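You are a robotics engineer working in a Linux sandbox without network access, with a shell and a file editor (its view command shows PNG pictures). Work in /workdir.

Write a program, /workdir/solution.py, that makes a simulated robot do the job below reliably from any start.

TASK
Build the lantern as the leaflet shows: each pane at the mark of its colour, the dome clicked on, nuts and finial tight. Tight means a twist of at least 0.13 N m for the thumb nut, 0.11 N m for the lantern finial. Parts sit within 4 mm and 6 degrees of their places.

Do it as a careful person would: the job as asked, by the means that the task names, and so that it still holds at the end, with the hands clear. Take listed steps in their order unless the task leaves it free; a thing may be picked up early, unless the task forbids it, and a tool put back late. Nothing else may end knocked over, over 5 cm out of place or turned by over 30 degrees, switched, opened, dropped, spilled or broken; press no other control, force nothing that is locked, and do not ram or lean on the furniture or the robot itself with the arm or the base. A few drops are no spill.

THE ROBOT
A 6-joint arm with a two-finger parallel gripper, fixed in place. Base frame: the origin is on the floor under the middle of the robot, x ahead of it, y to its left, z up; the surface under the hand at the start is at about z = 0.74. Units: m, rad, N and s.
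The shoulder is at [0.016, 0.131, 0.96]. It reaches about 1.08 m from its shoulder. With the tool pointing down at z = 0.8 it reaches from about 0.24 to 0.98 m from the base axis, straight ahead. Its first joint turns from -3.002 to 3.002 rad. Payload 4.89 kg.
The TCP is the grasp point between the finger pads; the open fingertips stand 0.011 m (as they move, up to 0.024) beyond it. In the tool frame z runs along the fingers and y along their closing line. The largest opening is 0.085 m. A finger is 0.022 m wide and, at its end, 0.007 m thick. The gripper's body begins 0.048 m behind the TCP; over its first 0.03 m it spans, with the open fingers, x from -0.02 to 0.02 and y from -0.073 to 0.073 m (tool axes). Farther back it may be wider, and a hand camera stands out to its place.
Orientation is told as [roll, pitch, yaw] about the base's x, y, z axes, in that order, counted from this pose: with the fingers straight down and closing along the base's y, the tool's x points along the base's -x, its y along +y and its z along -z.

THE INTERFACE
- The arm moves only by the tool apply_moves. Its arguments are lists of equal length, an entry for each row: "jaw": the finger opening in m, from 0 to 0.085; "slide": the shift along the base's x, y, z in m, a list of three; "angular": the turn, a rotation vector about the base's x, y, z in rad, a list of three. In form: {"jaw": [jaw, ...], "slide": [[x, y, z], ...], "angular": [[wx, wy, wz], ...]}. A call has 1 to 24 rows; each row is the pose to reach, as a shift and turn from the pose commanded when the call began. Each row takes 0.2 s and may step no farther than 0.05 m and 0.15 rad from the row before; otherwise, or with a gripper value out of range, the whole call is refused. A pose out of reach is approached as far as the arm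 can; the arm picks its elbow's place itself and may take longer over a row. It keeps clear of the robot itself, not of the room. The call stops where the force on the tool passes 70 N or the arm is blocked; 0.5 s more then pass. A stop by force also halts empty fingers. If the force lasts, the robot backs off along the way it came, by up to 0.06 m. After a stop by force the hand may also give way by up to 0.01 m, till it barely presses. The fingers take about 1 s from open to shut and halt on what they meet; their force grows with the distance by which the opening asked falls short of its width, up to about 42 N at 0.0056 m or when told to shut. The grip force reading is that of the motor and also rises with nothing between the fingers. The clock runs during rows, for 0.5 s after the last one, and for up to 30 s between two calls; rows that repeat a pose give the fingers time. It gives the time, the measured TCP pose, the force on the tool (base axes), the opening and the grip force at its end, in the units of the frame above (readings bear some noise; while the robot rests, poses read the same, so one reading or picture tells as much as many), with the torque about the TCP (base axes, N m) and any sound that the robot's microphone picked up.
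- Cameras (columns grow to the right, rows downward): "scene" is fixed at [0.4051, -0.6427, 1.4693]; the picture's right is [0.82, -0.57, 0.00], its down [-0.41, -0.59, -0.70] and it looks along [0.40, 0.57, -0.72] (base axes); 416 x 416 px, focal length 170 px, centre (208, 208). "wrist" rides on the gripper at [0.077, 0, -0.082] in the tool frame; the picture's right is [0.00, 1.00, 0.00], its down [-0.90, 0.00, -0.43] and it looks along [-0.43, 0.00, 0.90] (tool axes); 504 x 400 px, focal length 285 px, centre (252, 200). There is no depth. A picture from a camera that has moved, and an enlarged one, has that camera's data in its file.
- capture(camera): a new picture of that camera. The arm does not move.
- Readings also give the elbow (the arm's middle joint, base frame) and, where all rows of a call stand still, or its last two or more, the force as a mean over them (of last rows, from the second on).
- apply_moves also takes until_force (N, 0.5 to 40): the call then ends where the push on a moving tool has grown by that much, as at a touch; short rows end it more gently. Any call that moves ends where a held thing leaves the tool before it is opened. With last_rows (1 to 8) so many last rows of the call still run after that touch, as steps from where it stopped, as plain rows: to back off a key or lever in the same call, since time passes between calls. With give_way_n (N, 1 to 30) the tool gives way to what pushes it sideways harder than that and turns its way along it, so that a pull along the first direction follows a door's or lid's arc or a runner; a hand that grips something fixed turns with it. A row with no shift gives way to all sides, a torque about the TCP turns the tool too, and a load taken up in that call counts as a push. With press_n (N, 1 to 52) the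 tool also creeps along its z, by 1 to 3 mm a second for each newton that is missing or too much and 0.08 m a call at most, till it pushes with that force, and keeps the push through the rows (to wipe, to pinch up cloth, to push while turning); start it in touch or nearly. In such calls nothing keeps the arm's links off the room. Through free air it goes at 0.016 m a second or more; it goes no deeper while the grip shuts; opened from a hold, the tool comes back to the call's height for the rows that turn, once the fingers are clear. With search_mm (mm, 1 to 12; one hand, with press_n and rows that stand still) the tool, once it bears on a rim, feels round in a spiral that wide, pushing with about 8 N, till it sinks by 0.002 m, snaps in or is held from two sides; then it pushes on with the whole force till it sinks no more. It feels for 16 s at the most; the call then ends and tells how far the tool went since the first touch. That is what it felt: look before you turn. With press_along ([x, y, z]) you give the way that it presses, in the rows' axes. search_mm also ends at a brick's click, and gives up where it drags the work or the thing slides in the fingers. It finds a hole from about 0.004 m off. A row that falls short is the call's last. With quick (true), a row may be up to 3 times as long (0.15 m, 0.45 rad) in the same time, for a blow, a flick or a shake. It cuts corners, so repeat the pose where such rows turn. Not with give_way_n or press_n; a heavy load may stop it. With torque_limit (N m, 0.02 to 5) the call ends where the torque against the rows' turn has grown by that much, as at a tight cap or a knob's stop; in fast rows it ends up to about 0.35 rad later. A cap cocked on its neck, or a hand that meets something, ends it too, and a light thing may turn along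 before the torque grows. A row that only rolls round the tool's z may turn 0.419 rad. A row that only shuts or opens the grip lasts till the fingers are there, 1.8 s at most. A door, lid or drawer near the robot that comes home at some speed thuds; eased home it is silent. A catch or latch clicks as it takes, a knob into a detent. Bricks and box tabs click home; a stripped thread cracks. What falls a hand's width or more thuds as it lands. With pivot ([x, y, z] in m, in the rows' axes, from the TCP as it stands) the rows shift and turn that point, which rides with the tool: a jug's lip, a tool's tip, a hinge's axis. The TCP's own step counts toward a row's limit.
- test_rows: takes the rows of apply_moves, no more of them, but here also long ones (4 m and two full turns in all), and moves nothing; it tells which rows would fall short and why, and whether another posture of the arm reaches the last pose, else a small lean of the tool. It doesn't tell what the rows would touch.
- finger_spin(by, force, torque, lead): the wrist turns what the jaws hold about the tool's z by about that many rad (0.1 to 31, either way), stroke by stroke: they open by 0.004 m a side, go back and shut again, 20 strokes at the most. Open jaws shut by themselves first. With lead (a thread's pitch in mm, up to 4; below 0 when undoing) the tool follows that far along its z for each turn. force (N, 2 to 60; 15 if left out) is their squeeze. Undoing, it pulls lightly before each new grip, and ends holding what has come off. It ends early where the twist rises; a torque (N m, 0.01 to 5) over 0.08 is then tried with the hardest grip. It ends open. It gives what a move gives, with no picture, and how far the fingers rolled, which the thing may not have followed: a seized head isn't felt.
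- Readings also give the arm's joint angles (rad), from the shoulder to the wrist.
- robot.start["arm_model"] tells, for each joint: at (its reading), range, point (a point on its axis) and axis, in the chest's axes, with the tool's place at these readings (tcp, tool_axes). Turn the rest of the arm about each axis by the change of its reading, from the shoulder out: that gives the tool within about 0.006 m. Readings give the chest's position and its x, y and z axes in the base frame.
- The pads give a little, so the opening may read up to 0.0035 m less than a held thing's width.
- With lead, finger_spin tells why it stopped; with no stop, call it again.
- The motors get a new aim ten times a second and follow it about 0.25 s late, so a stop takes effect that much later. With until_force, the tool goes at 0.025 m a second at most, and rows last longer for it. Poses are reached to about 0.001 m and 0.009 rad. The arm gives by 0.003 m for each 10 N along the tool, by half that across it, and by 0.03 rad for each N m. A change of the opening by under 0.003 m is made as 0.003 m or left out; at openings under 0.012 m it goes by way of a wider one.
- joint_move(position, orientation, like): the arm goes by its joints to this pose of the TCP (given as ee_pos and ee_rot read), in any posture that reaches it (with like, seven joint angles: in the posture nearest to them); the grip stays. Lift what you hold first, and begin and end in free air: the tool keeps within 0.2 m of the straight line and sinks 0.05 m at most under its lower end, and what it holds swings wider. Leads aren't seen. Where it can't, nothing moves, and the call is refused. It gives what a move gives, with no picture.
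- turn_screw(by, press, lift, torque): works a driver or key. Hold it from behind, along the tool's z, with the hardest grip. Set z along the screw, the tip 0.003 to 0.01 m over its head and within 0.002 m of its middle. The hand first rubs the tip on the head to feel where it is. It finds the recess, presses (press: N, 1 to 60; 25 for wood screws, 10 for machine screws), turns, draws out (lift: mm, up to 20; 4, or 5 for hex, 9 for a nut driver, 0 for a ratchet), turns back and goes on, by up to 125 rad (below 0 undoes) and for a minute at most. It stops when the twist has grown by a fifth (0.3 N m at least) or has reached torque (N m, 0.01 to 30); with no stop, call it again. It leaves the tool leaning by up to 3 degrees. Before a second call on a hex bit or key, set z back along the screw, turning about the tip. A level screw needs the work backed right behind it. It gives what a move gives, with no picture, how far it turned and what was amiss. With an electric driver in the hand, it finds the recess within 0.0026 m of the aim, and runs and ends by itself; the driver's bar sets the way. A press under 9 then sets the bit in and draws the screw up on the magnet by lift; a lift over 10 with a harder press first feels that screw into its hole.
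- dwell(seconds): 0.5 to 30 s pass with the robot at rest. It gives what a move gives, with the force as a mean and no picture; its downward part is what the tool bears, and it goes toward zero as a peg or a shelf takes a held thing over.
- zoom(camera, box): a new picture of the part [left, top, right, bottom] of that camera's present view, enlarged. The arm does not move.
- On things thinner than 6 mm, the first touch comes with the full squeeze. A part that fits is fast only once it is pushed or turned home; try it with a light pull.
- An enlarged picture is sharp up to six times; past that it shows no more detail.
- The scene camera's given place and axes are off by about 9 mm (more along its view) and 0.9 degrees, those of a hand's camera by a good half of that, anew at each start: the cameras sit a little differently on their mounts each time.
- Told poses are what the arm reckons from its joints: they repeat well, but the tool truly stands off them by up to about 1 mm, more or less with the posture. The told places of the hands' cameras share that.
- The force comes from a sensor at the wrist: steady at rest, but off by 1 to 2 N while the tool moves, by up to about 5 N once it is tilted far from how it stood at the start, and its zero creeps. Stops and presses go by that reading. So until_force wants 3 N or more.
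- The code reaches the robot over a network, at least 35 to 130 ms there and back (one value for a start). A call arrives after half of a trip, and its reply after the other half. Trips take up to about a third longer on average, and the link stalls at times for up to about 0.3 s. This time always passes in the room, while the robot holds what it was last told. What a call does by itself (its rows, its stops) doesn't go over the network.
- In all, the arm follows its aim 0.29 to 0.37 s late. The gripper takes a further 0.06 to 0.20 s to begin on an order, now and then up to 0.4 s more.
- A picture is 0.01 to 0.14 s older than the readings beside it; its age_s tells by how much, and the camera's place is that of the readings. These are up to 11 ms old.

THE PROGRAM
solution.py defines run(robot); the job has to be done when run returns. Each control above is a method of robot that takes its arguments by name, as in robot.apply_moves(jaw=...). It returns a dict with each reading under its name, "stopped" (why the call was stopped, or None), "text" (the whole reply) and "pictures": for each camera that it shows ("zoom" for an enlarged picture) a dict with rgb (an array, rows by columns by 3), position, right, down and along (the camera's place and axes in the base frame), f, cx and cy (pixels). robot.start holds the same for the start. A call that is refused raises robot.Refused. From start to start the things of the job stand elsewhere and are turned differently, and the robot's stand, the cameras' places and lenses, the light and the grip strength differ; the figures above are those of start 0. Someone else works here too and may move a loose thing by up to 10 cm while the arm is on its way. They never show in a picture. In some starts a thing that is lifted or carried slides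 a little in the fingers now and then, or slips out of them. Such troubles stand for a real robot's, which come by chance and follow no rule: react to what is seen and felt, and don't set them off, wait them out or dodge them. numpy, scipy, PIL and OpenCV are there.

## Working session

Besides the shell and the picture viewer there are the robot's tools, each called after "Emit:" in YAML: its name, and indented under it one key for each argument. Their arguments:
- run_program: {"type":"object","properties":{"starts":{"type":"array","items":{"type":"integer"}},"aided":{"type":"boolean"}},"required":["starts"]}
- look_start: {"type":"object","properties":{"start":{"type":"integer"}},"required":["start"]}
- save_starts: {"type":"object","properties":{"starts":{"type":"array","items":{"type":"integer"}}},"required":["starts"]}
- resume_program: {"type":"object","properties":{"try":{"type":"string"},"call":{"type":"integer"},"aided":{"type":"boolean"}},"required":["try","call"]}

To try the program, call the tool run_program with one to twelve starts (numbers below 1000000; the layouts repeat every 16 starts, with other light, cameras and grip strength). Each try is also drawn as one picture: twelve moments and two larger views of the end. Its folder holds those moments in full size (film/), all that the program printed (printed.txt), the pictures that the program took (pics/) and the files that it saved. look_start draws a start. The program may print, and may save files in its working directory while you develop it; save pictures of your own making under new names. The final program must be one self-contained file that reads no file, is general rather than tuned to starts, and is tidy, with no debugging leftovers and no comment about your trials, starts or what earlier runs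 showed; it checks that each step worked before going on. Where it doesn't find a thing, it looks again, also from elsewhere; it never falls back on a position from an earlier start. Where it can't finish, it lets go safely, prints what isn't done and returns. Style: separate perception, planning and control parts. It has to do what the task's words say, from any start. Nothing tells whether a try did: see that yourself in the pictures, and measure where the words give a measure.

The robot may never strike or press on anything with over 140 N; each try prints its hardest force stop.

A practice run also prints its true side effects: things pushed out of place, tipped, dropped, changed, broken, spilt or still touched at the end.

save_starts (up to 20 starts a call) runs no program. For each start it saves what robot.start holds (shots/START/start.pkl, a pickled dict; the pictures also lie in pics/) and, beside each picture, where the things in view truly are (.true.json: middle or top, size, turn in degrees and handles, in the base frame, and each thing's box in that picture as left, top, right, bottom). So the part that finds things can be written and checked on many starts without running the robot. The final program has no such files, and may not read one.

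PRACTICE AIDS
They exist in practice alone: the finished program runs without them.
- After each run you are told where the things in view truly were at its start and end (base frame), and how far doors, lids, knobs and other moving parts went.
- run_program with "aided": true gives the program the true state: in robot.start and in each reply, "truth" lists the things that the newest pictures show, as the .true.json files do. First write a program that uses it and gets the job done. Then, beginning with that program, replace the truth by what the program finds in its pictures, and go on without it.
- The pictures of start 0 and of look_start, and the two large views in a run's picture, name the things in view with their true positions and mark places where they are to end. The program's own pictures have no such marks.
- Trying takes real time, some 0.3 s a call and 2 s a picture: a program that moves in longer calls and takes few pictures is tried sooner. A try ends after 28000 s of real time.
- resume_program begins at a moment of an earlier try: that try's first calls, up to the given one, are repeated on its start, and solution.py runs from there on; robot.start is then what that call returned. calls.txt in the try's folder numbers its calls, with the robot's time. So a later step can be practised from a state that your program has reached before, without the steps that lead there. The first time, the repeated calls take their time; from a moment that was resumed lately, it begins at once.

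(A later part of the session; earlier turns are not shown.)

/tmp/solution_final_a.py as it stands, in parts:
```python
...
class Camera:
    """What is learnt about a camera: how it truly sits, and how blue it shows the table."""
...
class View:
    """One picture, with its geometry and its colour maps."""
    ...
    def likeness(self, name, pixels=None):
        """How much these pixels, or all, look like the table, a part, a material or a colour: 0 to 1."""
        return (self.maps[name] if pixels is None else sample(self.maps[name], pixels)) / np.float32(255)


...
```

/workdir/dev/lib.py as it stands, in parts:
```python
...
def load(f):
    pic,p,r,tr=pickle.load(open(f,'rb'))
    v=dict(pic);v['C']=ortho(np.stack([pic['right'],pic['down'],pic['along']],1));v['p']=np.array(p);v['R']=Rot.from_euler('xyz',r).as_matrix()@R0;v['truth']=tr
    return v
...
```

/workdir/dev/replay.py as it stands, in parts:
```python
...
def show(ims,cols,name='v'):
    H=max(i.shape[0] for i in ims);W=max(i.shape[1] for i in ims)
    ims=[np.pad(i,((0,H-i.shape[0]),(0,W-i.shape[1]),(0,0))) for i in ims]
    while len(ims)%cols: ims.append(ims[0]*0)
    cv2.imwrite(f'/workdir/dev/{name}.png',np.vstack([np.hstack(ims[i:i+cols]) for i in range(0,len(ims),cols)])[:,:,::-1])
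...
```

Emit:
run_program:
  starts: [170,171,172,173,174,175,176,177,178,179,180,181]

```text
start 170: the program ran to its end; ended at 1750 s after 550 calls; force stops 0; side effects: none; picture: runs/066_start170/film.png
truly, at the start (base frame, m): lantern cage middle [0.662, 0.291, 0.807], turned -176.0 degrees; lantern pane middle [0.461, 0.703, 0.798], turned 24.0 degrees; lantern pane middle [0.49, 0.638, 0.798], turned 24.0 degrees; lantern pane middle [0.519, 0.572, 0.798], turned 24.0 degrees; lantern pane middle [0.548, 0.506, 0.798], turned 24.0 degrees; lantern pane middle [0.642, 0.746, 0.798], turned 13.0 degrees; lantern pane middle [0.659, 0.676, 0.798], turned 13.0 degrees; lantern pane middle [0.675, 0.606, 0.798], turned 13.0 degrees; lantern pane middle [0.691, 0.536, 0.798], turned 13.0 degrees; candle holder middle [0.835, 0.634, 0.774], turned 102.0 degrees; short candle middle [0.682, 0.466, 0.769], turned 4.0 degrees; lantern crown middle [0.633, 0.069, 0.75], turned -86.0 degrees; lantern bead middle [0.95, 0.007, 0.752], turned 54.0 degrees; thumb nut middle [0.506, -0.026, 0.751], turned 21.0 degrees; thumb nut middle [0.709, -0.064, 0.751], turned -80.0 degrees; thumb nut middle [0.544, -0.078, 0.751], turned 133.0 degrees
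truly, at the end (base frame, m): lantern cage middle [0.661, 0.29, 0.807], turned -177.0 degrees; lantern pane middle [0.606, 0.339, 0.81], turned -42.0 degrees; lantern pane middle [0.657, 0.364, 0.81], turned -87.0 degrees; lantern pane middle [0.587, 0.286, 0.81], turned 3.0 degrees; lantern crown middle [0.661, 0.29, 0.872], turned -87.0 degrees; lantern bead middle [0.661, 0.29, 0.974], turned 71.0 degrees; thumb nut middle [0.734, 0.325, 0.878], turned -22.0 degrees; thumb nut middle [0.626, 0.363, 0.878], turned 3.0 degrees; thumb nut middle [0.697, 0.217, 0.878], turned -127.0 degrees; thumb nut middle [0.588, 0.255, 0.878], turned 159.0 degrees; lantern dome middle [0.661, 0.29, 0.931], turned -58.0 degrees; lantern finial middle [0.661, 0.29, 1.004], turned -173.0 degrees; leaflet middle [0.914, 0.347, 0.873], turned -90.0 degrees

start 171: the program ran to its end; ended at 1877 s after 606 calls; force stops 0; side effects: none; picture: runs/066_start171/film.png
truly, at the start (base frame, m): lantern cage middle [0.637, 0.384, 0.807], turned -98.0 degrees; lantern pane middle [0.472, 0.722, 0.798], turned -15.0 degrees; lantern pane middle [0.454, 0.652, 0.798], turned -15.0 degrees; lantern pane middle [0.435, 0.582, 0.798], turned -15.0 degrees; lantern pane middle [0.417, 0.513, 0.798], turned -15.0 degrees; lantern pane middle [0.792, 0.76, 0.798], turned -18.0 degrees; lantern pane middle [0.769, 0.691, 0.798], turned -18.0 degrees; lantern pane middle [0.747, 0.623, 0.798], turned -18.0 degrees; lantern pane middle [0.724, 0.555, 0.798], turned -18.0 degrees; candle holder middle [0.559, 0.519, 0.774], turned -12.0 degrees; short candle middle [0.449, 0.429, 0.769], turned -177.0 degrees; lantern crown middle [0.511, 0.161, 0.75], turned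 -103.0 degrees; lantern bead middle [0.799, 0.006, 0.752], turned -129.0 degrees; thumb nut middle [0.623, -0.029, 0.751], turned 179.0 degrees; thumb nut middle [0.5, 0.017, 0.751], turned -43.0 degrees; thumb nut middle [0.556, -0.012, 0.751], turned -137.0 degrees
truly, at the end (base frame, m): lantern cage middle [0.637, 0.384, 0.807], turned -98.0 degrees; lantern pane middle [0.593, 0.444, 0.81], turned -53.0 degrees; lantern pane middle [0.577, 0.339, 0.81], turned -143.0 degrees; lantern pane middle [0.563, 0.394, 0.81], turned -8.0 degrees; lantern pane middle [0.626, 0.311, 0.81], turned -98.0 degrees; lantern crown middle [0.637, 0.386, 0.872], turned -98.0 degrees; lantern bead middle [0.637, 0.386, 0.974], turned -91.0 degrees; thumb nut middle [0.657, 0.306, 0.878], turned -134.0 degrees; thumb nut middle [0.617, 0.463, 0.878], turned -73.0 degrees; thumb nut middle [0.558, 0.364, 0.878], turned -120.0 degrees; thumb nut middle [0.716, 0.405, 0.878], turned 72.0 degrees; lantern dome middle [0.637, 0.386, 0.931], turned -98.0 degrees; lantern finial middle [0.637, 0.386, 1.004], turned -157.0 degrees

start 172: the program ran to its end; ended at 1711 s after 524 calls; force stops 0; side effects: none; picture: runs/066_start172/film.png
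truly, at the start (base frame, m): lantern cage middle [0.35, 0.558, 0.807], turned -129.0 degrees; lantern pane middle [-0.035, 0.725, 0.798], turned 61.0 degrees; lantern pane middle [0.028, 0.69, 0.798], turned 61.0 degrees; lantern pane middle [0.091, 0.656, 0.798], turned 61.0 degrees; lantern pane middle [0.154, 0.621, 0.798], turned 61.0 degrees; lantern pane middle [0.089, 0.892, 0.798], turned 37.0 degrees; lantern pane middle [0.133, 0.835, 0.798], turned 37.0 degrees; lantern pane middle [0.176, 0.777, 0.798], turned 37.0 degrees; lantern pane middle [0.219, 0.72, 0.798], turned 37.0 degrees; candle holder middle [0.407, 0.888, 0.774], turned 74.0 degrees; short candle middle [0.276, 0.387, 0.769], turned 47.0 degrees; lantern crown middle [0.543, 0.4, 0.75], turned 40.0 degrees; lantern bead middle [0.757, 0.175, 0.752], turned -9.0 degrees; lantern dome middle [0.564, 0.63, 0.804], turned -45.0 degrees; pane holder middle [0.06, 0.673, 0.755], turned -29.0 degrees; pane holder middle [0.154, 0.806, 0.755], turned -53.0 degrees
truly, at the end (base frame, m): lantern cage middle [0.349, 0.557, 0.807], turned -129.0 degrees; lantern pane middle [0.407, 0.511, 0.81], turned -39.0 degrees; lantern pane middle [0.302, 0.5, 0.81], turned -129.0 degrees; lantern pane middle [0.356, 0.483, 0.81], turned -84.0 degrees; lantern crown middle [0.349, 0.557, 0.872], turned 51.0 degrees; lantern bead middle [0.349, 0.557, 0.974], turned 42.0 degrees; thumb nut middle [0.372, 0.635, 0.878], turned 115.0 degrees; thumb nut middle [0.271, 0.581, 0.878], turned -24.0 degrees; thumb nut middle [0.427, 0.534, 0.878], turned -80.0 degrees; thumb nut middle [0.326, 0.48, 0.878], turned -96.0 degrees; lantern dome middle [0.349, 0.557, 0.931], turned -39.0 degrees; lantern finial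 middle [0.349, 0.557, 1.004], turned 109.0 degrees

start 173: the program ran to its end; ended at 1873 s after 603 calls; force stops 0; side effects: none; picture: runs/066_start173/film.png
truly, at the start (base frame, m): lantern cage middle [0.643, 0.366, 0.807], turned -89.0 degrees; lantern pane middle [0.467, 0.71, 0.798], turned 9.0 degrees; lantern pane middle [0.479, 0.639, 0.798], turned 9.0 degrees; lantern pane middle [0.49, 0.568, 0.798], turned 9.0 degrees; lantern pane middle [0.502, 0.497, 0.798], turned 9.0 degrees; lantern pane middle [0.604, 0.745, 0.798], turned -1.0 degrees; lantern pane middle [0.603, 0.673, 0.798], turned -1.0 degrees; lantern pane middle [0.603, 0.601, 0.798], turned -1.0 degrees; lantern pane middle [0.602, 0.529, 0.798], turned -1.0 degrees; candle holder middle [0.702, 0.623, 0.774], turned 125.0 degrees; short candle middle [0.505, 0.318, 0.769], turned 33.0 degrees; lantern crown middle [0.39, 0.173, 0.75], turned -4.0 degrees; thumb nut middle [0.556, 0.025, 0.751], turned 109.0 degrees; thumb nut middle [0.497, 0.012, 0.751], turned -166.0 degrees; thumb nut middle [0.596, -0.035, 0.751], turned -107.0 degrees; thumb nut middle [0.578, -0.081, 0.751], turned -106.0 degrees
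truly, at the end (base frame, m): lantern cage middle [0.644, 0.366, 0.807], turned -90.0 degrees; lantern pane middle [0.642, 0.44, 0.81], turned -90.0 degrees; lantern pane middle [0.569, 0.366, 0.81], turned 0.0 degrees; lantern pane middle [0.59, 0.418, 0.81], turned -45.0 degrees; lantern crown middle [0.643, 0.366, 0.872], turned 0.0 degrees; lantern bead middle [0.643, 0.365, 0.974], turned -131.0 degrees; thumb nut middle [0.569, 0.334, 0.878], turned 117.0 degrees; thumb nut middle [0.612, 0.441, 0.878], turned -116.0 degrees; thumb nut middle [0.718, 0.397, 0.878], turned -104.0 degrees; thumb nut middle [0.675, 0.291, 0.878], turned 1.0 degrees; lantern dome middle [0.643, 0.366, 0.931], turned -1.0 degrees; lantern finial middle [0.643, 0.366, 1.004], turned -179.0 degrees

start 174: the program ran to its end; ended at 1681 s after 484 calls; force stops 0; side effects: none; picture: runs/066_start174/film.png
truly, at the start (base frame, m): lantern cage middle [0.385, 0.463, 0.807], turned -42.0 degrees; lantern pane middle [0.09, 0.742, 0.798], turned 48.0 degrees; lantern pane middle [0.143, 0.694, 0.798], turned 48.0 degrees; lantern pane middle [0.197, 0.645, 0.798], turned 48.0 degrees; lantern pane middle [0.25, 0.597, 0.798], turned 48.0 degrees; lantern pane middle [0.263, 0.86, 0.798], turned 35.0 degrees; lantern pane middle [0.304, 0.801, 0.798], turned 35.0 degrees; lantern pane middle [0.345, 0.742, 0.798], turned 35.0 degrees; lantern pane middle [0.386, 0.682, 0.798], turned 35.0 degrees; candle holder middle [0.562, 0.567, 0.774], turned 29.0 degrees; short candle middle [0.532, 0.617, 0.769], turned -153.0 degrees; lantern crown middle [0.501, 0.253, 0.75], turned 17.0 degrees; lantern bead middle [0.879, 0.168, 0.752], turned -2.0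 degrees; thumb nut middle [0.563, 0.071, 0.751], turned -48.0 degrees; thumb nut middle [0.739, 0.298, 0.751], turned -61.0 degrees; thumb nut middle [0.735, 0.19, 0.751], turned -74.0 degrees
truly, at the end (base frame, m): lantern cage middle [0.384, 0.463, 0.807], turned -42.0 degrees; lantern pane middle [0.389, 0.389, 0.81], turned -87.0 degrees; lantern pane middle [0.335, 0.408, 0.81], turned -132.0 degrees; lantern pane middle [0.44, 0.414, 0.81], turned -42.0 degrees; lantern crown middle [0.384, 0.463, 0.872], turned 48.0 degrees; lantern bead middle [0.384, 0.464, 0.974], turned 45.0 degrees; thumb nut middle [0.308, 0.49, 0.878], turned -36.0 degrees; thumb nut middle [0.412, 0.539, 0.878], turned -48.0 degrees; thumb nut middle [0.357, 0.387, 0.878], turned -61.0 degrees; thumb nut middle [0.461, 0.436, 0.878], turned -59.0 degrees; lantern dome middle [0.384, 0.463, 0.931], turned 155.0 degrees; lantern finial middle [0.384, 0.463, 1.004], turned -173.0 degrees

start 175: the program ran to its end; ended at 1997 s after 632 calls; force stops 0; side effects: none; picture: runs/066_start175/film.png
truly, at the start (base frame, m): lantern cage middle [0.761, 0.449, 0.807], turned 90.0 degrees; lantern pane middle [0.52, 0.818, 0.798], turned 18.0 degrees; lantern pane middle [0.542, 0.75, 0.798], turned 18.0 degrees; lantern pane middle [0.563, 0.681, 0.798], turned 18.0 degrees; lantern pane middle [0.585, 0.612, 0.798], turned 18.0 degrees; lantern pane middle [0.707, 0.618, 0.798], turned -8.0 degrees; candle holder middle [0.81, 0.647, 0.774], turned 22.0 degrees; short candle middle [0.76, 0.321, 0.769], turned 37.0 degrees; lantern crown middle [0.48, 0.339, 0.75], turned 37.0 degrees; lantern bead middle [0.802, 0.077, 0.752], turned 110.0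 degrees; thumb nut middle [0.53, 0.027, 0.751], turned -143.0 degrees; thumb nut middle [0.598, 0.069, 0.751], turned -167.0 degrees; thumb nut middle [0.739, 0.166, 0.751], turned -80.0 degrees; thumb nut middle [0.744, 0.065, 0.751], turned -41.0 degrees; lantern dome middle [0.883, 0.216, 0.804], turned -5.0 degrees; lantern finial middle [0.814, -0.006, 0.752], turned 15.0 degrees
truly, at the end (base frame, m): lantern cage middle [0.733, 0.435, 0.807], turned 93.0 degrees; lantern pane middle [0.684, 0.379, 0.81], turned -132.0 degrees; lantern pane middle [0.659, 0.43, 0.81], turned 3.0 degrees; lantern pane middle [0.736, 0.36, 0.81], turned -87.0 degrees; lantern crown middle [0.733, 0.435, 0.872], turned 3.0 degrees; lantern bead middle [0.734, 0.435, 0.974], turned 130.0 degrees; thumb nut middle [0.698, 0.508, 0.878], turned -90.0 degrees; thumb nut middle [0.66, 0.4, 0.878], turned -173.0 degrees; thumb nut middle [0.807, 0.47, 0.878], turned -82.0 degrees; thumb nut middle [0.768, 0.361, 0.878], turned -88.0 degrees; lantern dome middle [0.733, 0.435, 0.931], turned 5.0 degrees; lantern finial middle [0.733, 0.435, 1.004], turned 73.0 degrees

start 176: the program ran to its end; ended at 1843 s after 591 calls; force stops 0; side effects: none; picture: runs/066_start176/film.png
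truly, at the start (base frame, m): lantern cage middle [0.722, 0.36, 0.807], turned -88.0 degrees; lantern pane middle [0.506, 0.696, 0.798], turned 11.0 degrees; lantern pane middle [0.52, 0.626, 0.798], turned 11.0 degrees; lantern pane middle [0.533, 0.555, 0.798], turned 11.0 degrees; lantern pane middle [0.547, 0.484, 0.798], turned 11.0 degrees; lantern pane middle [0.78, 0.747, 0.798], turned 21.0 degrees; lantern pane middle [0.806, 0.68, 0.798], turned 21.0 degrees; lantern pane middle [0.833, 0.613, 0.798], turned 21.0 degrees; lantern pane middle [0.859, 0.546, 0.798], turned 21.0 degrees; candle holder middle [0.892, 0.349, 0.774], turned 17.0 degrees; short candle middle [0.875, 0.405, 0.769], turned -165.0 degrees; lantern crown middle [0.452, 0.228, 0.75], turned 19.0 degrees; lantern bead middle [0.633, -0.043, 0.752], turned -38.0 degrees; thumb nut middle [0.564, 0.049, 0.751], turned 30.0 degrees; thumb nut middle [0.606, -0.144, 0.751], turned -13.0 degrees; thumb nut middle [0.627, -0.105, 0.751], turned 175.0 degrees
truly, at the end (base frame, m): lantern cage middle [0.722, 0.359, 0.807], turned -88.0 degrees; lantern pane middle [0.667, 0.41, 0.81], turned -43.0 degrees; lantern pane middle [0.67, 0.305, 0.81], turned -133.0 degrees; lantern pane middle [0.647, 0.357, 0.81], turned 2.0 degrees; lantern crown middle [0.721, 0.359, 0.872], turned 2.0 degrees; lantern bead middle [0.721, 0.36, 0.974], turned 24.0 degrees; thumb nut middle [0.688, 0.433, 0.878], turned 87.0 degrees; thumb nut middle [0.648, 0.326, 0.878], turned -29.0 degrees; thumb nut middle [0.796, 0.393, 0.878], turned 52.0 degrees; thumb nut middle [0.755, 0.285, 0.878], turned 172.0 degrees; lantern dome middle [0.721, 0.359, 0.931], turned -107.0 degrees; lantern finial middle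 [0.721, 0.359, 1.004], turned -41.0 degrees

start 177: the program ran to its end; ended at 1795 s after 550 calls; force stops 0; side effects: none; picture: runs/066_start177/film.png
truly, at the start (base frame, m): lantern cage middle [0.618, 0.35, 0.807], turned -111.0 degrees; lantern pane middle [0.526, 0.76, 0.798], turned 15.0 degrees; lantern pane middle [0.544, 0.69, 0.798], turned 15.0 degrees; lantern pane middle [0.563, 0.621, 0.798], turned 15.0 degrees; lantern pane middle [0.581, 0.551, 0.798], turned 15.0 degrees; lantern pane middle [0.746, 0.769, 0.798], turned -9.0 degrees; lantern pane middle [0.735, 0.698, 0.798], turned -9.0 degrees; lantern pane middle [0.724, 0.627, 0.798], turned -9.0 degrees; lantern pane middle [0.713, 0.555, 0.798], turned -9.0 degrees; candle holder middle [0.812, 0.513, 0.774], turned 178.0 degrees; short candle middle [0.798, 0.36, 0.769], turned -22.0 degrees; lantern crown middle [0.615, 0.116, 0.75], turned -86.0 degrees; thumb nut middle [0.646, -0.055, 0.751], turned -99.0 degrees; lantern dome middle [0.819, 0.079, 0.804], turned -82.0 degrees
truly, at the end (base frame, m): lantern cage middle [0.617, 0.351, 0.807], turned -110.0 degrees; lantern pane middle [0.55, 0.318, 0.81], turned -155.0 degrees; lantern pane middle [0.546, 0.375, 0.81], turned -20.0 degrees; lantern pane middle [0.584, 0.418, 0.81], turned -65.0 degrees; lantern crown middle [0.616, 0.352, 0.872], turned -110.0 degrees; lantern bead middle [0.617, 0.352, 0.974], turned 118.0 degrees; thumb nut middle [0.613, 0.432, 0.878], turned -108.0 degrees; thumb nut middle [0.536, 0.347, 0.878], turned -152.0 degrees; thumb nut middle [0.621, 0.27, 0.878], turned -63.0 degrees; thumb nut middle [0.698, 0.355, 0.878], turned -141.0 degrees; lantern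 dome middle [0.616, 0.352, 0.931], turned -56.0 degrees; lantern finial middle [0.616, 0.352, 1.004], turned 13.0 degrees

start 178: the program ran to its end; ended at 1674 s after 476 calls; force stops 0; side effects: none; picture: runs/066_start178/film.png
truly, at the start (base frame, m): lantern cage middle [0.378, 0.447, 0.807], turned -51.0 degrees; lantern pane middle [0.157, 0.752, 0.798], turned 30.0 degrees; lantern pane middle [0.193, 0.69, 0.798], turned 30.0 degrees; lantern pane middle [0.229, 0.627, 0.798], turned 30.0 degrees; lantern pane middle [0.265, 0.565, 0.798], turned 30.0 degrees; lantern pane middle [0.2, 0.85, 0.798], turned 70.0 degrees; lantern pane middle [0.268, 0.826, 0.798], turned 70.0 degrees; lantern pane middle [0.335, 0.801, 0.798], turned 70.0 degrees; lantern pane middle [0.403, 0.777, 0.798], turned 70.0 degrees; candle holder middle [0.559, 0.557, 0.774], turned 61.0 degrees; short candle middle [0.487, 0.599, 0.769], turned 58.0 degrees; lantern crown middle [0.569, 0.258, 0.75], turned -59.0 degrees; lantern bead middle [0.556, 0.475, 0.752], turned 5.0 degrees; thumb nut middle [0.629, 0.11, 0.751], turned -65.0 degrees; thumb nut middle [0.78, 0.092, 0.751], turned 15.0 degrees; thumb nut middle [0.734, 0.19, 0.751], turned 39.0 degrees
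truly, at the end (base frame, m): lantern cage middle [0.377, 0.447, 0.807], turned -51.0 degrees; lantern pane middle [0.303, 0.455, 0.81], turned -6.0 degrees; lantern pane middle [0.33, 0.504, 0.81], turned -51.0 degrees; lantern pane middle [0.319, 0.4, 0.81], turned 39.0 degrees; lantern crown middle [0.377, 0.446, 0.872], turned -51.0 degrees; lantern bead middle [0.378, 0.447, 0.974], turned -17.0 degrees; thumb nut middle [0.305, 0.485, 0.878], turned -68.0 degrees; thumb nut middle [0.449, 0.409, 0.878], turned -12.0 degrees; thumb nut middle [0.339, 0.375, 0.878], turned 57.0 degrees; thumb nut middle [0.415, 0.519, 0.878], turned 178.0 degrees; lantern dome middle [0.377, 0.446, 0.931], turned -44.0 degrees; lantern finial middle [0.377, 0.446, 1.004], turned 58.0 degrees

start 179: the program ran to its end; ended at 1777 s after 556 calls; force stops 0; side effects: none; picture: runs/066_start179/film.png
truly, at the start (base frame, m): lantern cage middle [0.589, 0.354, 0.807], turned -108.0 degrees; lantern pane middle [0.572, 0.668, 0.798], turned 2.0 degrees; lantern pane middle [0.574, 0.596, 0.798], turned 2.0 degrees; lantern pane middle [0.577, 0.524, 0.798], turned 2.0 degrees; lantern pane middle [0.668, 0.582, 0.798], turned -8.0 degrees; candle holder middle [0.389, 0.395, 0.774], turned -170.0 degrees; short candle middle [0.892, -0.072, 0.769], turned -36.0 degrees; lantern crown middle [0.578, 0.12, 0.75], turned -83.0 degrees; lantern bead middle [0.723, -0.01, 0.752], turned 133.0 degrees; thumb nut middle [0.54, -0.041, 0.751], turned -102.0 degrees; thumb nut middle [0.359, 0.036, 0.751], turned -159.0 degrees; thumb nut middle [0.635, -0.008, 0.751], turned 168.0 degrees; thumb nut middle [0.73, -0.066, 0.751], turned -176.0 degrees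; lantern dome middle [0.917, 0.097, 0.804], turned 164.0 degrees; lantern finial middle [0.587, -0.072, 0.752], turned -26.0 degrees
truly, at the end (base frame, m): lantern cage middle [0.588, 0.354, 0.807], turned -108.0 degrees; lantern pane middle [0.623, 0.288, 0.81], turned -63.0 degrees; lantern pane middle [0.522, 0.32, 0.81], turned -153.0 degrees; lantern pane middle [0.565, 0.283, 0.81], turned -108.0 degrees; lantern crown middle [0.588, 0.355, 0.872], turned -108.0 degrees; lantern bead middle [0.588, 0.355, 0.974], turned 176.0 degrees; thumb nut middle [0.508, 0.347, 0.878], turned -80.0 degrees; thumb nut middle [0.582, 0.434, 0.878], turned -38.0 degrees; thumb nut middle [0.595, 0.273, 0.878], turned -124.0 degrees; thumb nut middle [0.669, 0.36, 0.878], turned -155.0 degrees; lantern dome middle [0.588, 0.355, 0.931], turned -168.0 degrees; lantern finial middle [0.588, 0.355, 1.004], turned -12.0 degrees

start 180: the program ran to its end; ended at 1857 s after 565 calls; force stops 0; side effects: none; picture: runs/066_start180/film.png
truly, at the start (base frame, m): lantern cage middle [0.553, 0.26, 0.807], turned -87.0 degrees; lantern pane middle [0.629, 0.654, 0.798], turned 3.0 degrees; lantern pane middle [0.632, 0.582, 0.798], turned 3.0 degrees; lantern pane middle [0.636, 0.51, 0.798], turned 3.0 degrees; lantern pane middle [0.639, 0.438, 0.798], turned 3.0 degrees; lantern pane middle [0.767, 0.553, 0.798], turned 20.0 degrees; lantern pane middle [0.792, 0.485, 0.798], turned 20.0 degrees; lantern pane middle [0.816, 0.417, 0.798], turned 20.0 degrees; lantern pane middle [0.841, 0.349, 0.798], turned 20.0 degrees; candle holder middle [0.493, 0.407, 0.774], turned 68.0 degrees; short candle middle [0.731, 0.097, 0.769],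 turned -133.0 degrees; lantern crown middle [0.534, 0.013, 0.75], turned 136.0 degrees; thumb nut middle [0.676, -0.162, 0.751], turned 140.0 degrees; lantern dome middle [0.869, -0.046, 0.804], turned 6.0 degrees; lantern finial middle [0.787, -0.171, 0.752], turned 172.0 degrees
truly, at the end (base frame, m): lantern cage middle [0.552, 0.26, 0.807], turned -87.0 degrees; lantern pane middle [0.503, 0.204, 0.81], turned -132.0 degrees; lantern pane middle [0.478, 0.256, 0.81], turned 3.0 degrees; lantern pane middle [0.557, 0.186, 0.81], turned -87.0 degrees; lantern crown middle [0.551, 0.26, 0.872], turned -177.0 degrees; lantern bead middle [0.552, 0.261, 0.974], turned 67.0 degrees; thumb nut middle [0.517, 0.333, 0.878], turned -15.0 degrees; thumb nut middle [0.625, 0.295, 0.878], turned 58.0 degrees; thumb nut middle [0.587, 0.186, 0.878], turned 132.0 degrees; thumb nut middle [0.479, 0.224, 0.878], turned 110.0 degrees; lantern dome middle [0.551, 0.26, 0.931], turned 39.0 degrees; lantern finial middle [0.551, 0.26, 1.004], turned -175.0 degrees

start 181: the program ran to its end; ended at 1780 s after 537 calls; force stops 0; side effects: none; picture: runs/066_start181/film.png
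truly, at the start (base frame, m): lantern cage middle [0.597, 0.104, 0.807], turned -11.0 degrees; lantern pane middle [0.565, 0.486, 0.798], turned 8.0 degrees; lantern pane middle [0.576, 0.415, 0.798], turned 8.0 degrees; lantern pane middle [0.586, 0.343, 0.798], turned 8.0 degrees; lantern pane middle [0.597, 0.272, 0.798], turned 8.0 degrees; lantern pane middle [0.814, 0.538, 0.798], turned -10.0 degrees; lantern pane middle [0.802, 0.467, 0.798], turned -10.0 degrees; lantern pane middle [0.79, 0.396, 0.798], turned -10.0 degrees; lantern pane middle [0.777, 0.325, 0.798], turned -10.0 degrees; candle holder middle [0.753, 0.202, 0.774], turned 154.0 degrees; lantern crown middle [0.494, -0.129, 0.75], turned -102.0 degrees; lantern bead middle [0.757, -0.379, 0.752], turned -124.0 degrees; lantern dome middle [0.824, -0.042, 0.804], turned -110.0 degrees; pane holder middle [0.581, 0.379, 0.755], turned -82.0 degrees; pane holder middle [0.796, 0.432, 0.755], turned -100.0 degrees
truly, at the end (base frame, m): lantern cage middle [0.596, 0.104, 0.807], turned -11.0 degrees; lantern pane middle [0.534, 0.061, 0.81], turned -146.0 degrees; lantern pane middle [0.581, 0.03, 0.81], turned -101.0 degrees; lantern crown middle [0.596, 0.103, 0.872], turned -101.0 degrees; lantern bead middle [0.596, 0.103, 0.974], turned -75.0 degrees; thumb nut middle [0.516, 0.088, 0.878], turned -138.0 degrees; thumb nut middle [0.58, 0.183, 0.878], turned 115.0 degrees; thumb nut middle [0.676, 0.12, 0.878], turned -149.0 degrees; thumb nut middle [0.612, 0.024, 0.878], turned 107.0 degrees; lantern dome middle [0.596, 0.103, 0.931], turned -91.0 degrees; lantern finial middle [0.596, 0.103, 1.004], turned 170.0 degrees
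```

```bash
cd /workdir/runs; wc -c 066*/printed.txt | tail -13; ls 066_start171; grep -n "finger_spin" 066_start171/calls.txt | head -5 | cut -c1-260; sed -n 100,104p 066_start171/calls.txt | cut -c1-260; ls 066_start171/film 066_start171/pics | head -24
```

```text
0 066_start170/printed.txt
0 066_start171/printed.txt
0 066_start172/printed.txt
0 066_start173/printed.txt
0 066_start174/printed.txt
0 066_start175/printed.txt
0 066_start176/printed.txt
0 066_start177/printed.txt
0 066_start178/printed.txt
0 066_start179/printed.txt
0 066_start180/printed.txt
0 066_start181/printed.txt
0 total
calls.txt
film
film.png
pics
printed.txt
solution.py
424:424 848.6 s finger_spin
425:425 909.7 s finger_spin
426:426 945.5 s finger_spin
446:446 1040.8 s finger_spin
447:447 1103.8 s finger_spin
100 194.2 s capture
101 196.6 s apply_moves
102 196.7 s capture
103 199.8 s apply_moves
104 199.9 s capture
066_start171/film:
00_0s.png
01_52s.png
02_100s.png
03_176s.png
04_247s.png
05_378s.png
06_524s.png
07_766s.png
08_959s.png
09_1241s.png
10_1534s.png
11_1877s.png

066_start171/pics:
000_scene.json
000_scene.png
000_wrist.json
000_wrist.png
003_wrist.json
003_wrist.png
006_wrist.json
006_wrist.png
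008_wrist.json
```

```bash
cd /workdir/runs && cut -d' ' -f4- 066*/calls.txt | sort | uniq -c; for d in 066*; do echo -n "$d spins $(grep -c finger_spin $d/calls.txt); "; done; cd ../dev; cat > t53.py <<'EOF'
from replay import *
import json
ims=[]
for d in sorted(glob.glob(f'../runs/{sys.argv[1]}*')):
    first=[int(l.split()[0]) for l in open(d+'/calls.txt') if 'finger_spin' in l][0]
    best=[]
    for f in sorted(glob.glob(d+'/pics/*_zoom.png')):
        n=int(os.path.basename(f).split('_')[0])
        if not first-110<n<first: continue
        j=json.load(open(f[:-4]+'.json'))
        im=cv2.imread(f)[:,:,::-1]
        al=np.array(j['along'])
        v=View(dict(j,rgb=im),Camera())
        s=min(v.likeness(c).mean() for c in ('red','green'))
        if al[2]<-0.86 and s>0.004: best.append((n,im))
    n,im=best[-int(sys.argv[2])]
    im=(255*(im/255.)**(1/1.3)).astype(np.uint8)
    im=cv2.resize(im,None,fx=.78,fy=.78,interpolation=cv2.INTER_AREA);cv2.putText(im,d[-3:]+':'+str(n),(3,14),0,.5,(255,255,255),1);ims.append(im)
show(ims,4)
EOF
python3 t53.py 066 2
```

```text
   4995 apply_moves
    278 capture
    180 finger_spin
   1221 zoom
066_start170 spins 15; 066_start171 spins 15; 066_start172 spins 15; 066_start173 spins 15; 066_start174 spins 15; 066_start175 spins 15; 066_start176 spins 15; 066_start177 spins 15; 066_start178 spins 15; 066_start179 spins 15; 066_start180 spins 15; 066_start181 spins 15; 
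```

View /workdir/dev/v.png

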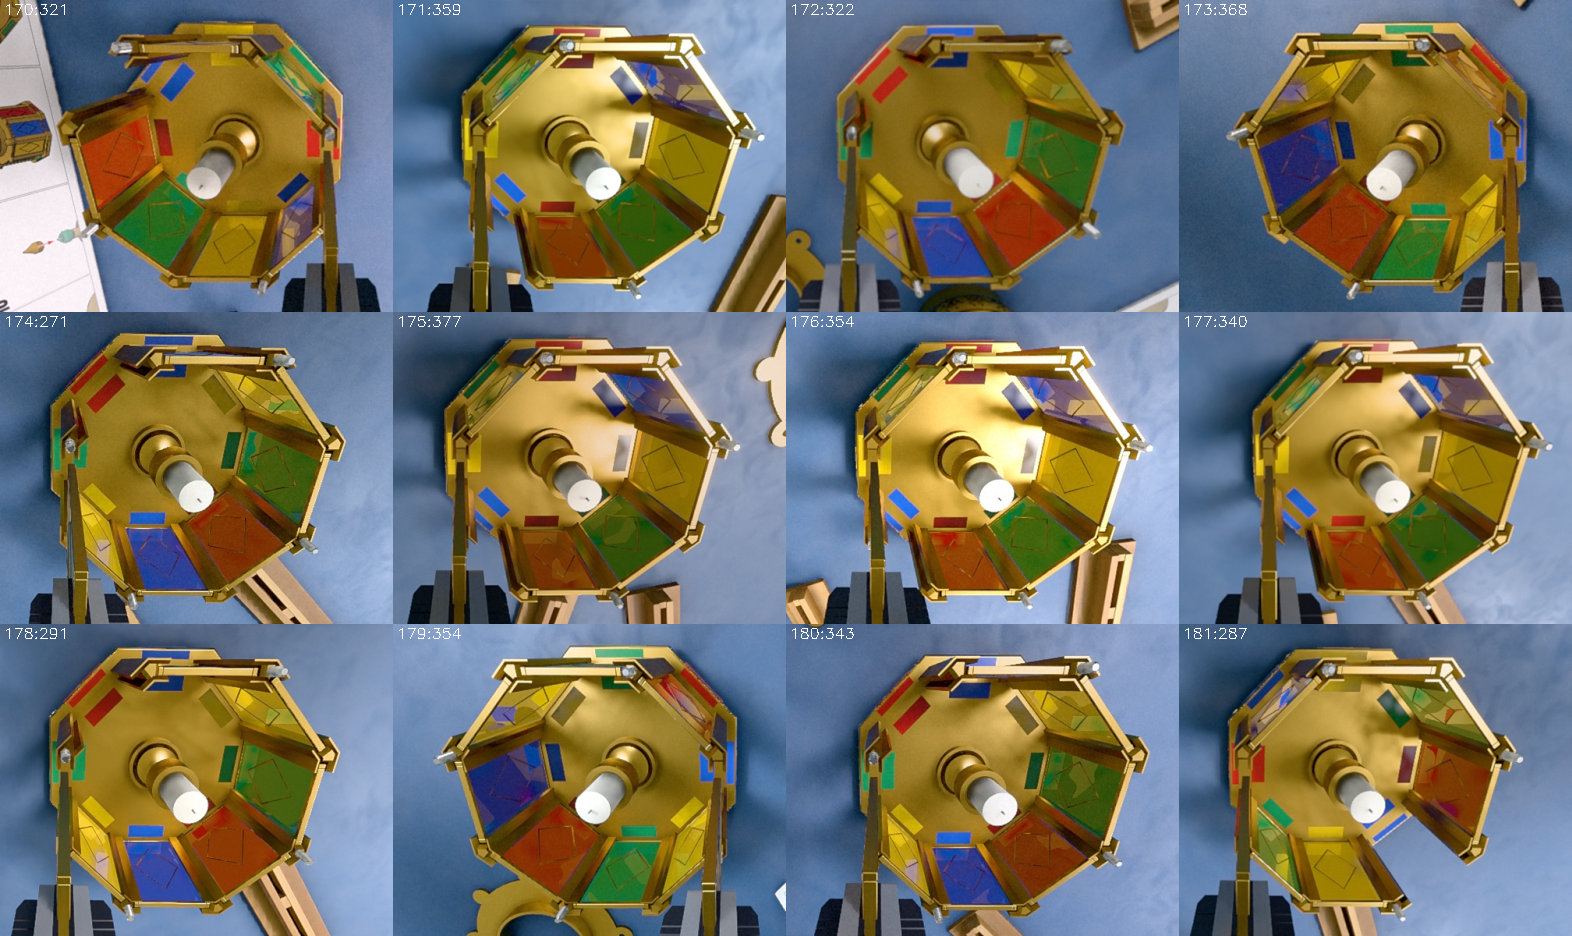

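```bash
cd /workdir/dev; python3 t53.py 066 1
```

```text
(no output)
```

View /workdir/dev/v.png

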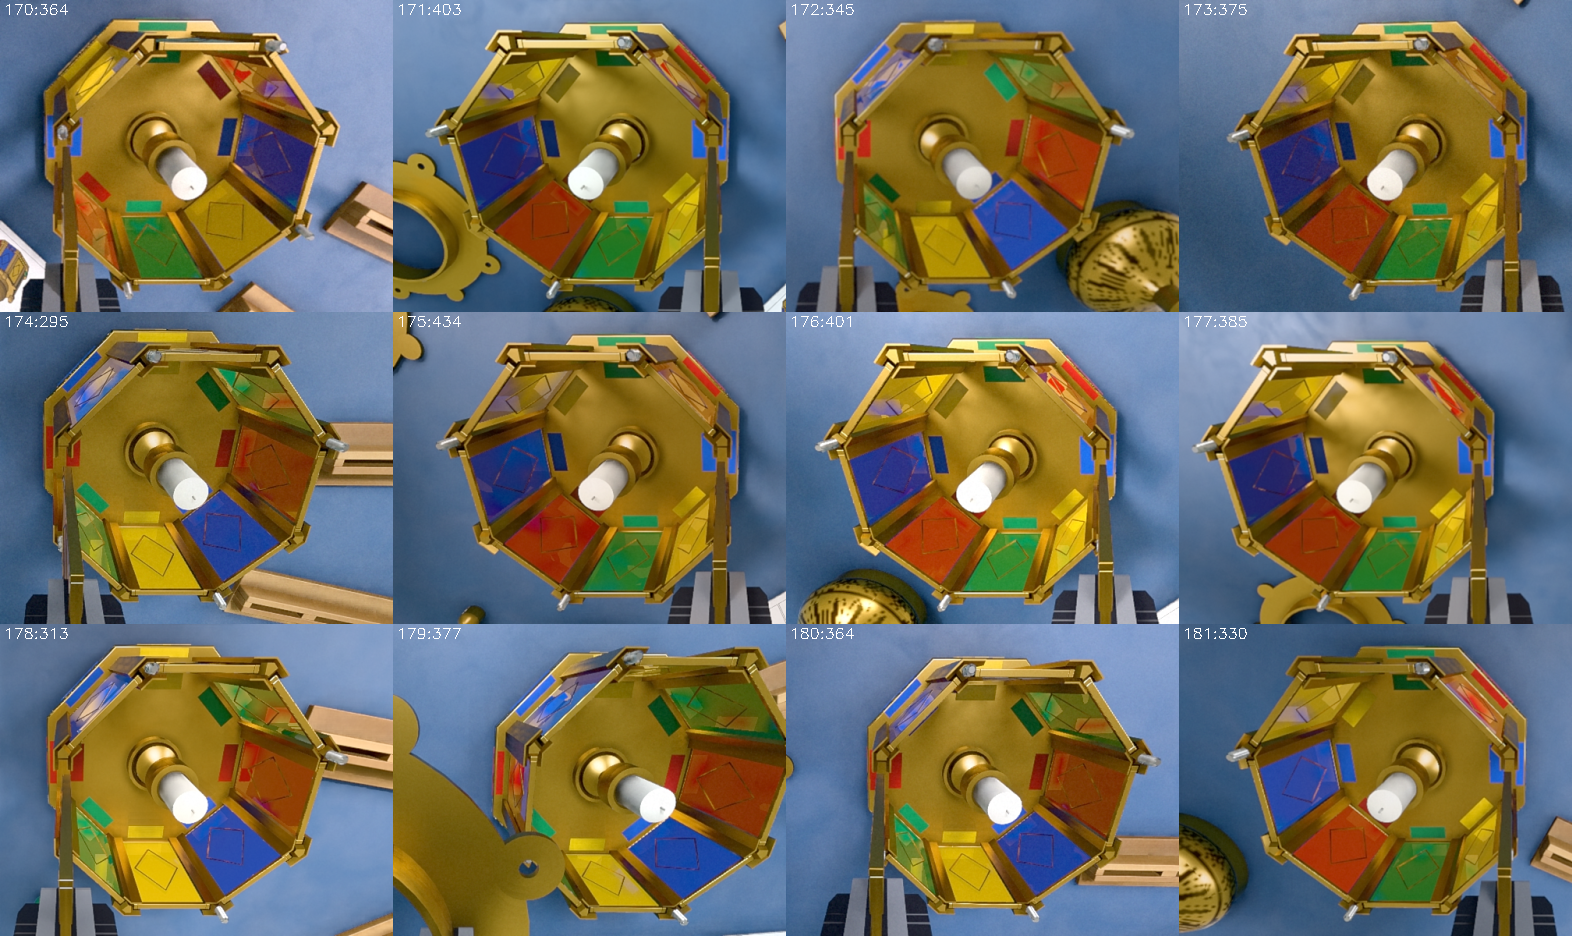

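```bash
cd /workdir/dev; cat > t54.py <<'EOF'
from replay import *
import json
def pics(d):
    out=[]
    for f in sorted(glob.glob(d+'/pics/*.json')):
        b=os.path.basename(f)[:-5]
        if 'scene' in b or 'true' in b: continue
        j=json.load(open(f));j['n']=int(b.split('_')[0]);j['kind']=b.split('_')[1];j['file']=f[:-5]+'.png';out.append(j)
    return sorted(out,key=lambda j:j['n'])
if __name__=='__main__':
  for d in sorted(glob.glob(f'../runs/{sys.argv[1]}*')):
    P=pics(d);s=''
    for j in P:
        if j['n']<60: continue
        z=j['position'][2]-0.74;al=j['along'][2]
        dist=z/-al
        wide=j['kind']=='zoom' and j['f']<480 and dist>0.36
        s+=f"[{j['n']}]" if wide else 'c' if j['kind']=='wrist' else '.'
    print(d[-3:],s)
    if os.path.exists(d+'/trace.txt'): print('   ',' '.join(l.split()[0]+l.split()[1][:4] for l in open(d+'/trace.txt') if 'TROUBLE' in l or 'SEARCH' in l))
EOF
python3 t54.py 064; python3 t54.py 066
```

```text
160 ........................c..c..c..c..c.....c..c.....c..c.....c..c.[413].c....[458]........................[581][583]..............
    
161 ................c[140].c[165].c[189].c[210].c[234].c.c[277].c.c[321][327].c[351]c[373]...[396].[405].........................[527][529][531]........[559][561]..............
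    [465]SEAR
162 .....................c[152].c[178].c[201].c[224].c[249].c[273].c[294].c[315]...[340].........................[466]..............
    
163 ......................c[154].c[177].c[199].c[221].c[243].c[266].c.c[307].c.c[351]...[374]....[399][401][403]......................[512][514]..............
    [349]TROU [350]SEAR
164 ................c[139].c[164].c[189].c[212].c[236].c[258].c[281].c[303]...[328]...........[386][389][391]......................[506][508]....[528]...............
    [329]TROU [334]SEAR [466]SEAR
165 ...........................c[164].c[189].c[215].c[236].c[258].c.c[296].c[317].c.............c[401]...[425]......[455][457][459]...................[554][556][558].................[644][646]..............
    [240]TROU [324]TROU [398]TROU [403]SEAR [489]TROU [494]SEAR
166 ......................c[152].c[175].c[200].c[223].c[245].c[268].c.c[310].c.c[353]...[377]..............[454][456][458]..............[529][531][533].....[550][552][554]............[615][617][619]........[647][649]..................
    [398]TROU [399]SEAR [463]TROU [468]SEAR [488]SEAR [553]TROU [553]SEAR
167 .......................c.c..c..c..c[240].c..c[287].c..c[331]...[355]....[381][383][385]............................[523]..............
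    [126]TROU [332]TROU [333]SEAR
168 ...............c....c[159].c[183].c[206].c[229].c[253].c[276].c.c[319].c.c[363]...[386]........................[511][513]...............[597][599][601]...........
    [108]TROU [535]TROU [535]SEAR
169 ............................c[180].c[204].c[228].c[250].c[271].c[294].c[319].c......c[373]...[394]........................[517][519]..............
    
170 ............................c..c..c..c..c..c..c..c...c....[389].....[411][413][415]......................[529][531]..............
171 ...................cccccccccccc.....c[182].c[206].c[229].c[253].c[276].c.c[318].c.c[359].c.c[403]...[427].....[449][451][453]......................[566][568]..................
172 ...........................c[179].c[201].c[225].c[251].c[274].c[297].c[322].c[345]...[369].[378].........................[503]..............
173 ..................................c[188].c[211].c..c[258].c[280].c[303].c[326].c.c.....[396]...................[496][498][500].................[585][587]..............
174 .............c..c..c[181].c..c[226].c..c[271].c....[319].........................[444]..................
175 ........................c[182].c[206].c[230].c[253].c...c[297].c.c[336].c.c[377]...c.c[434]...[458]..........................[587][589][591]........[618][620]..............
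176 ....................c[148].c[173].c[197].c[219].c...c[264].c...c[308].c...c[354].c.[377]..c[401]...[429][431][433]..[446]..........................[574][576]..............
177 ........................c[157].c[181].c[205].c[226].c[251].c.c[295].c.c[340].c[364]c[385]...[407]........................[533][535]..............
178 .....................c[152].c[174].c[197].c[219].c[245].c[267].c[291].c[313]...[337].........................[462]..............
179 ....................c..c..c..c..c..c..c.c..c.c....[377]............................[523].........[568][570][572]........
180 ......................c[152].c....[187][189][191][195][197][199].......[228].c[251].c[273].c[295].c[319].c[343].c[364]...[387]....................[485][488][490].........[534][536].................
181 ..................c..c[171].c..c[221].c[242].c..c[287].c...c......[362][364][366]..[381]..........................[519][521]..............
```

```bash
cd /workdir/dev; cat > t55.py <<'EOF'
from t54 import *
ims=[]
for run,n in (('170',411),('171',449),('173',496),('175',587),('176',429),('179',568),('180',187),('180',485),('181',362)):
    P=pics('../runs/066_start'+run);k=[j['n'] for j in P].index(n)
    for j in P[k-5:k+2]:
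        im=cv2.imread(j['file'])[:,:,::-1];im=cv2.resize(im,None,fx=.42,fy=.42,interpolation=cv2.INTER_AREA)
        cv2.putText(im,run+':'+str(j['n']),(3,12),0,.42,(255,255,255),1);ims.append(im)
show(ims,7)
EOF
python3 t55.py
```

```text
(no output)
```

View /workdir/dev/v.png

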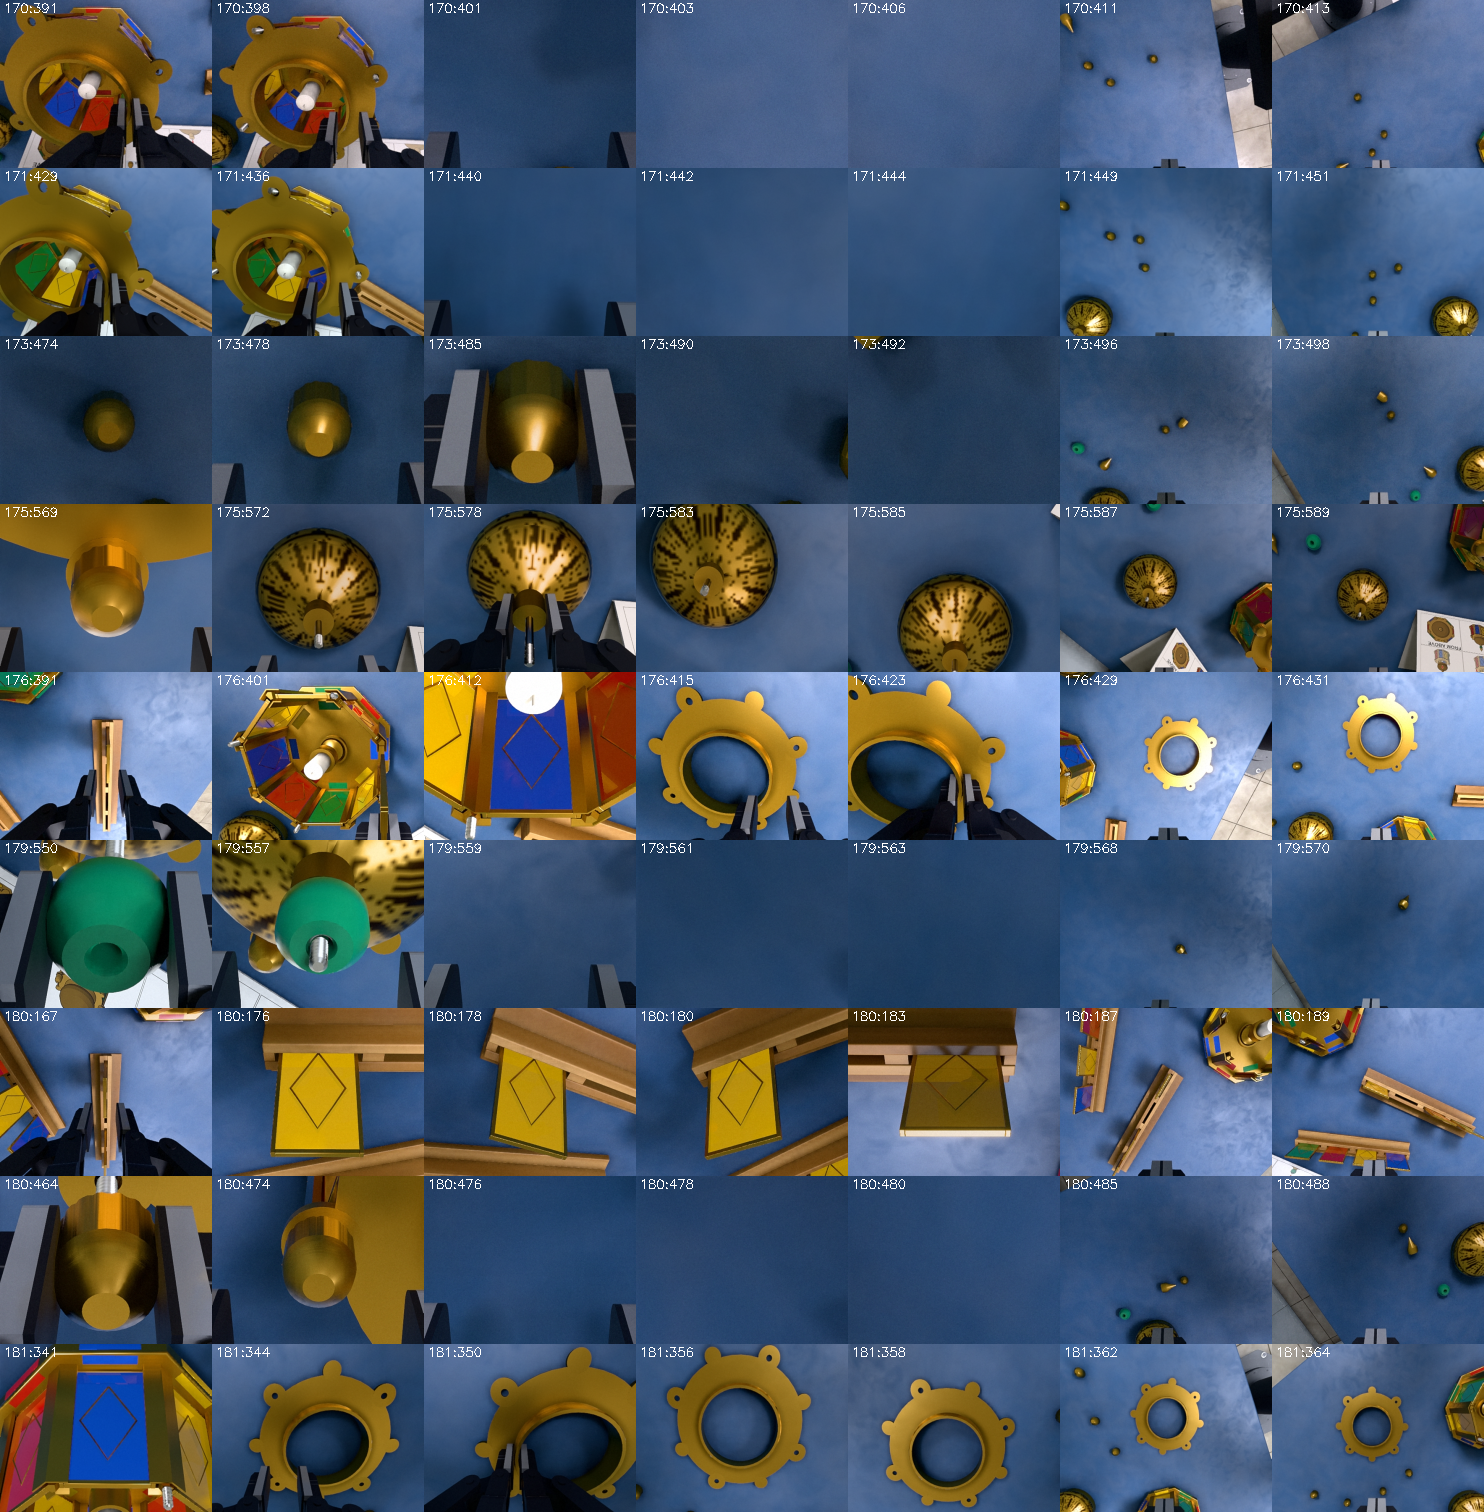

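```bash
cd /workdir/dev; cat > t56.py <<'EOF'
from t54 import *
ims=[]
P=pics('../runs/066_start171')
for j in P:
    if 40<j['n']<150:
        im=cv2.imread(j['file'])[:,:,::-1];im=cv2.resize(im,None,fx=.38,fy=.38,interpolation=cv2.INTER_AREA)
        cv2.putText(im,str(j['n']),(3,12),0,.42,(255,255,255),1);ims.append(im)
show(ims,8)
EOF
python3 t56.py
```

```text
(no output)
```

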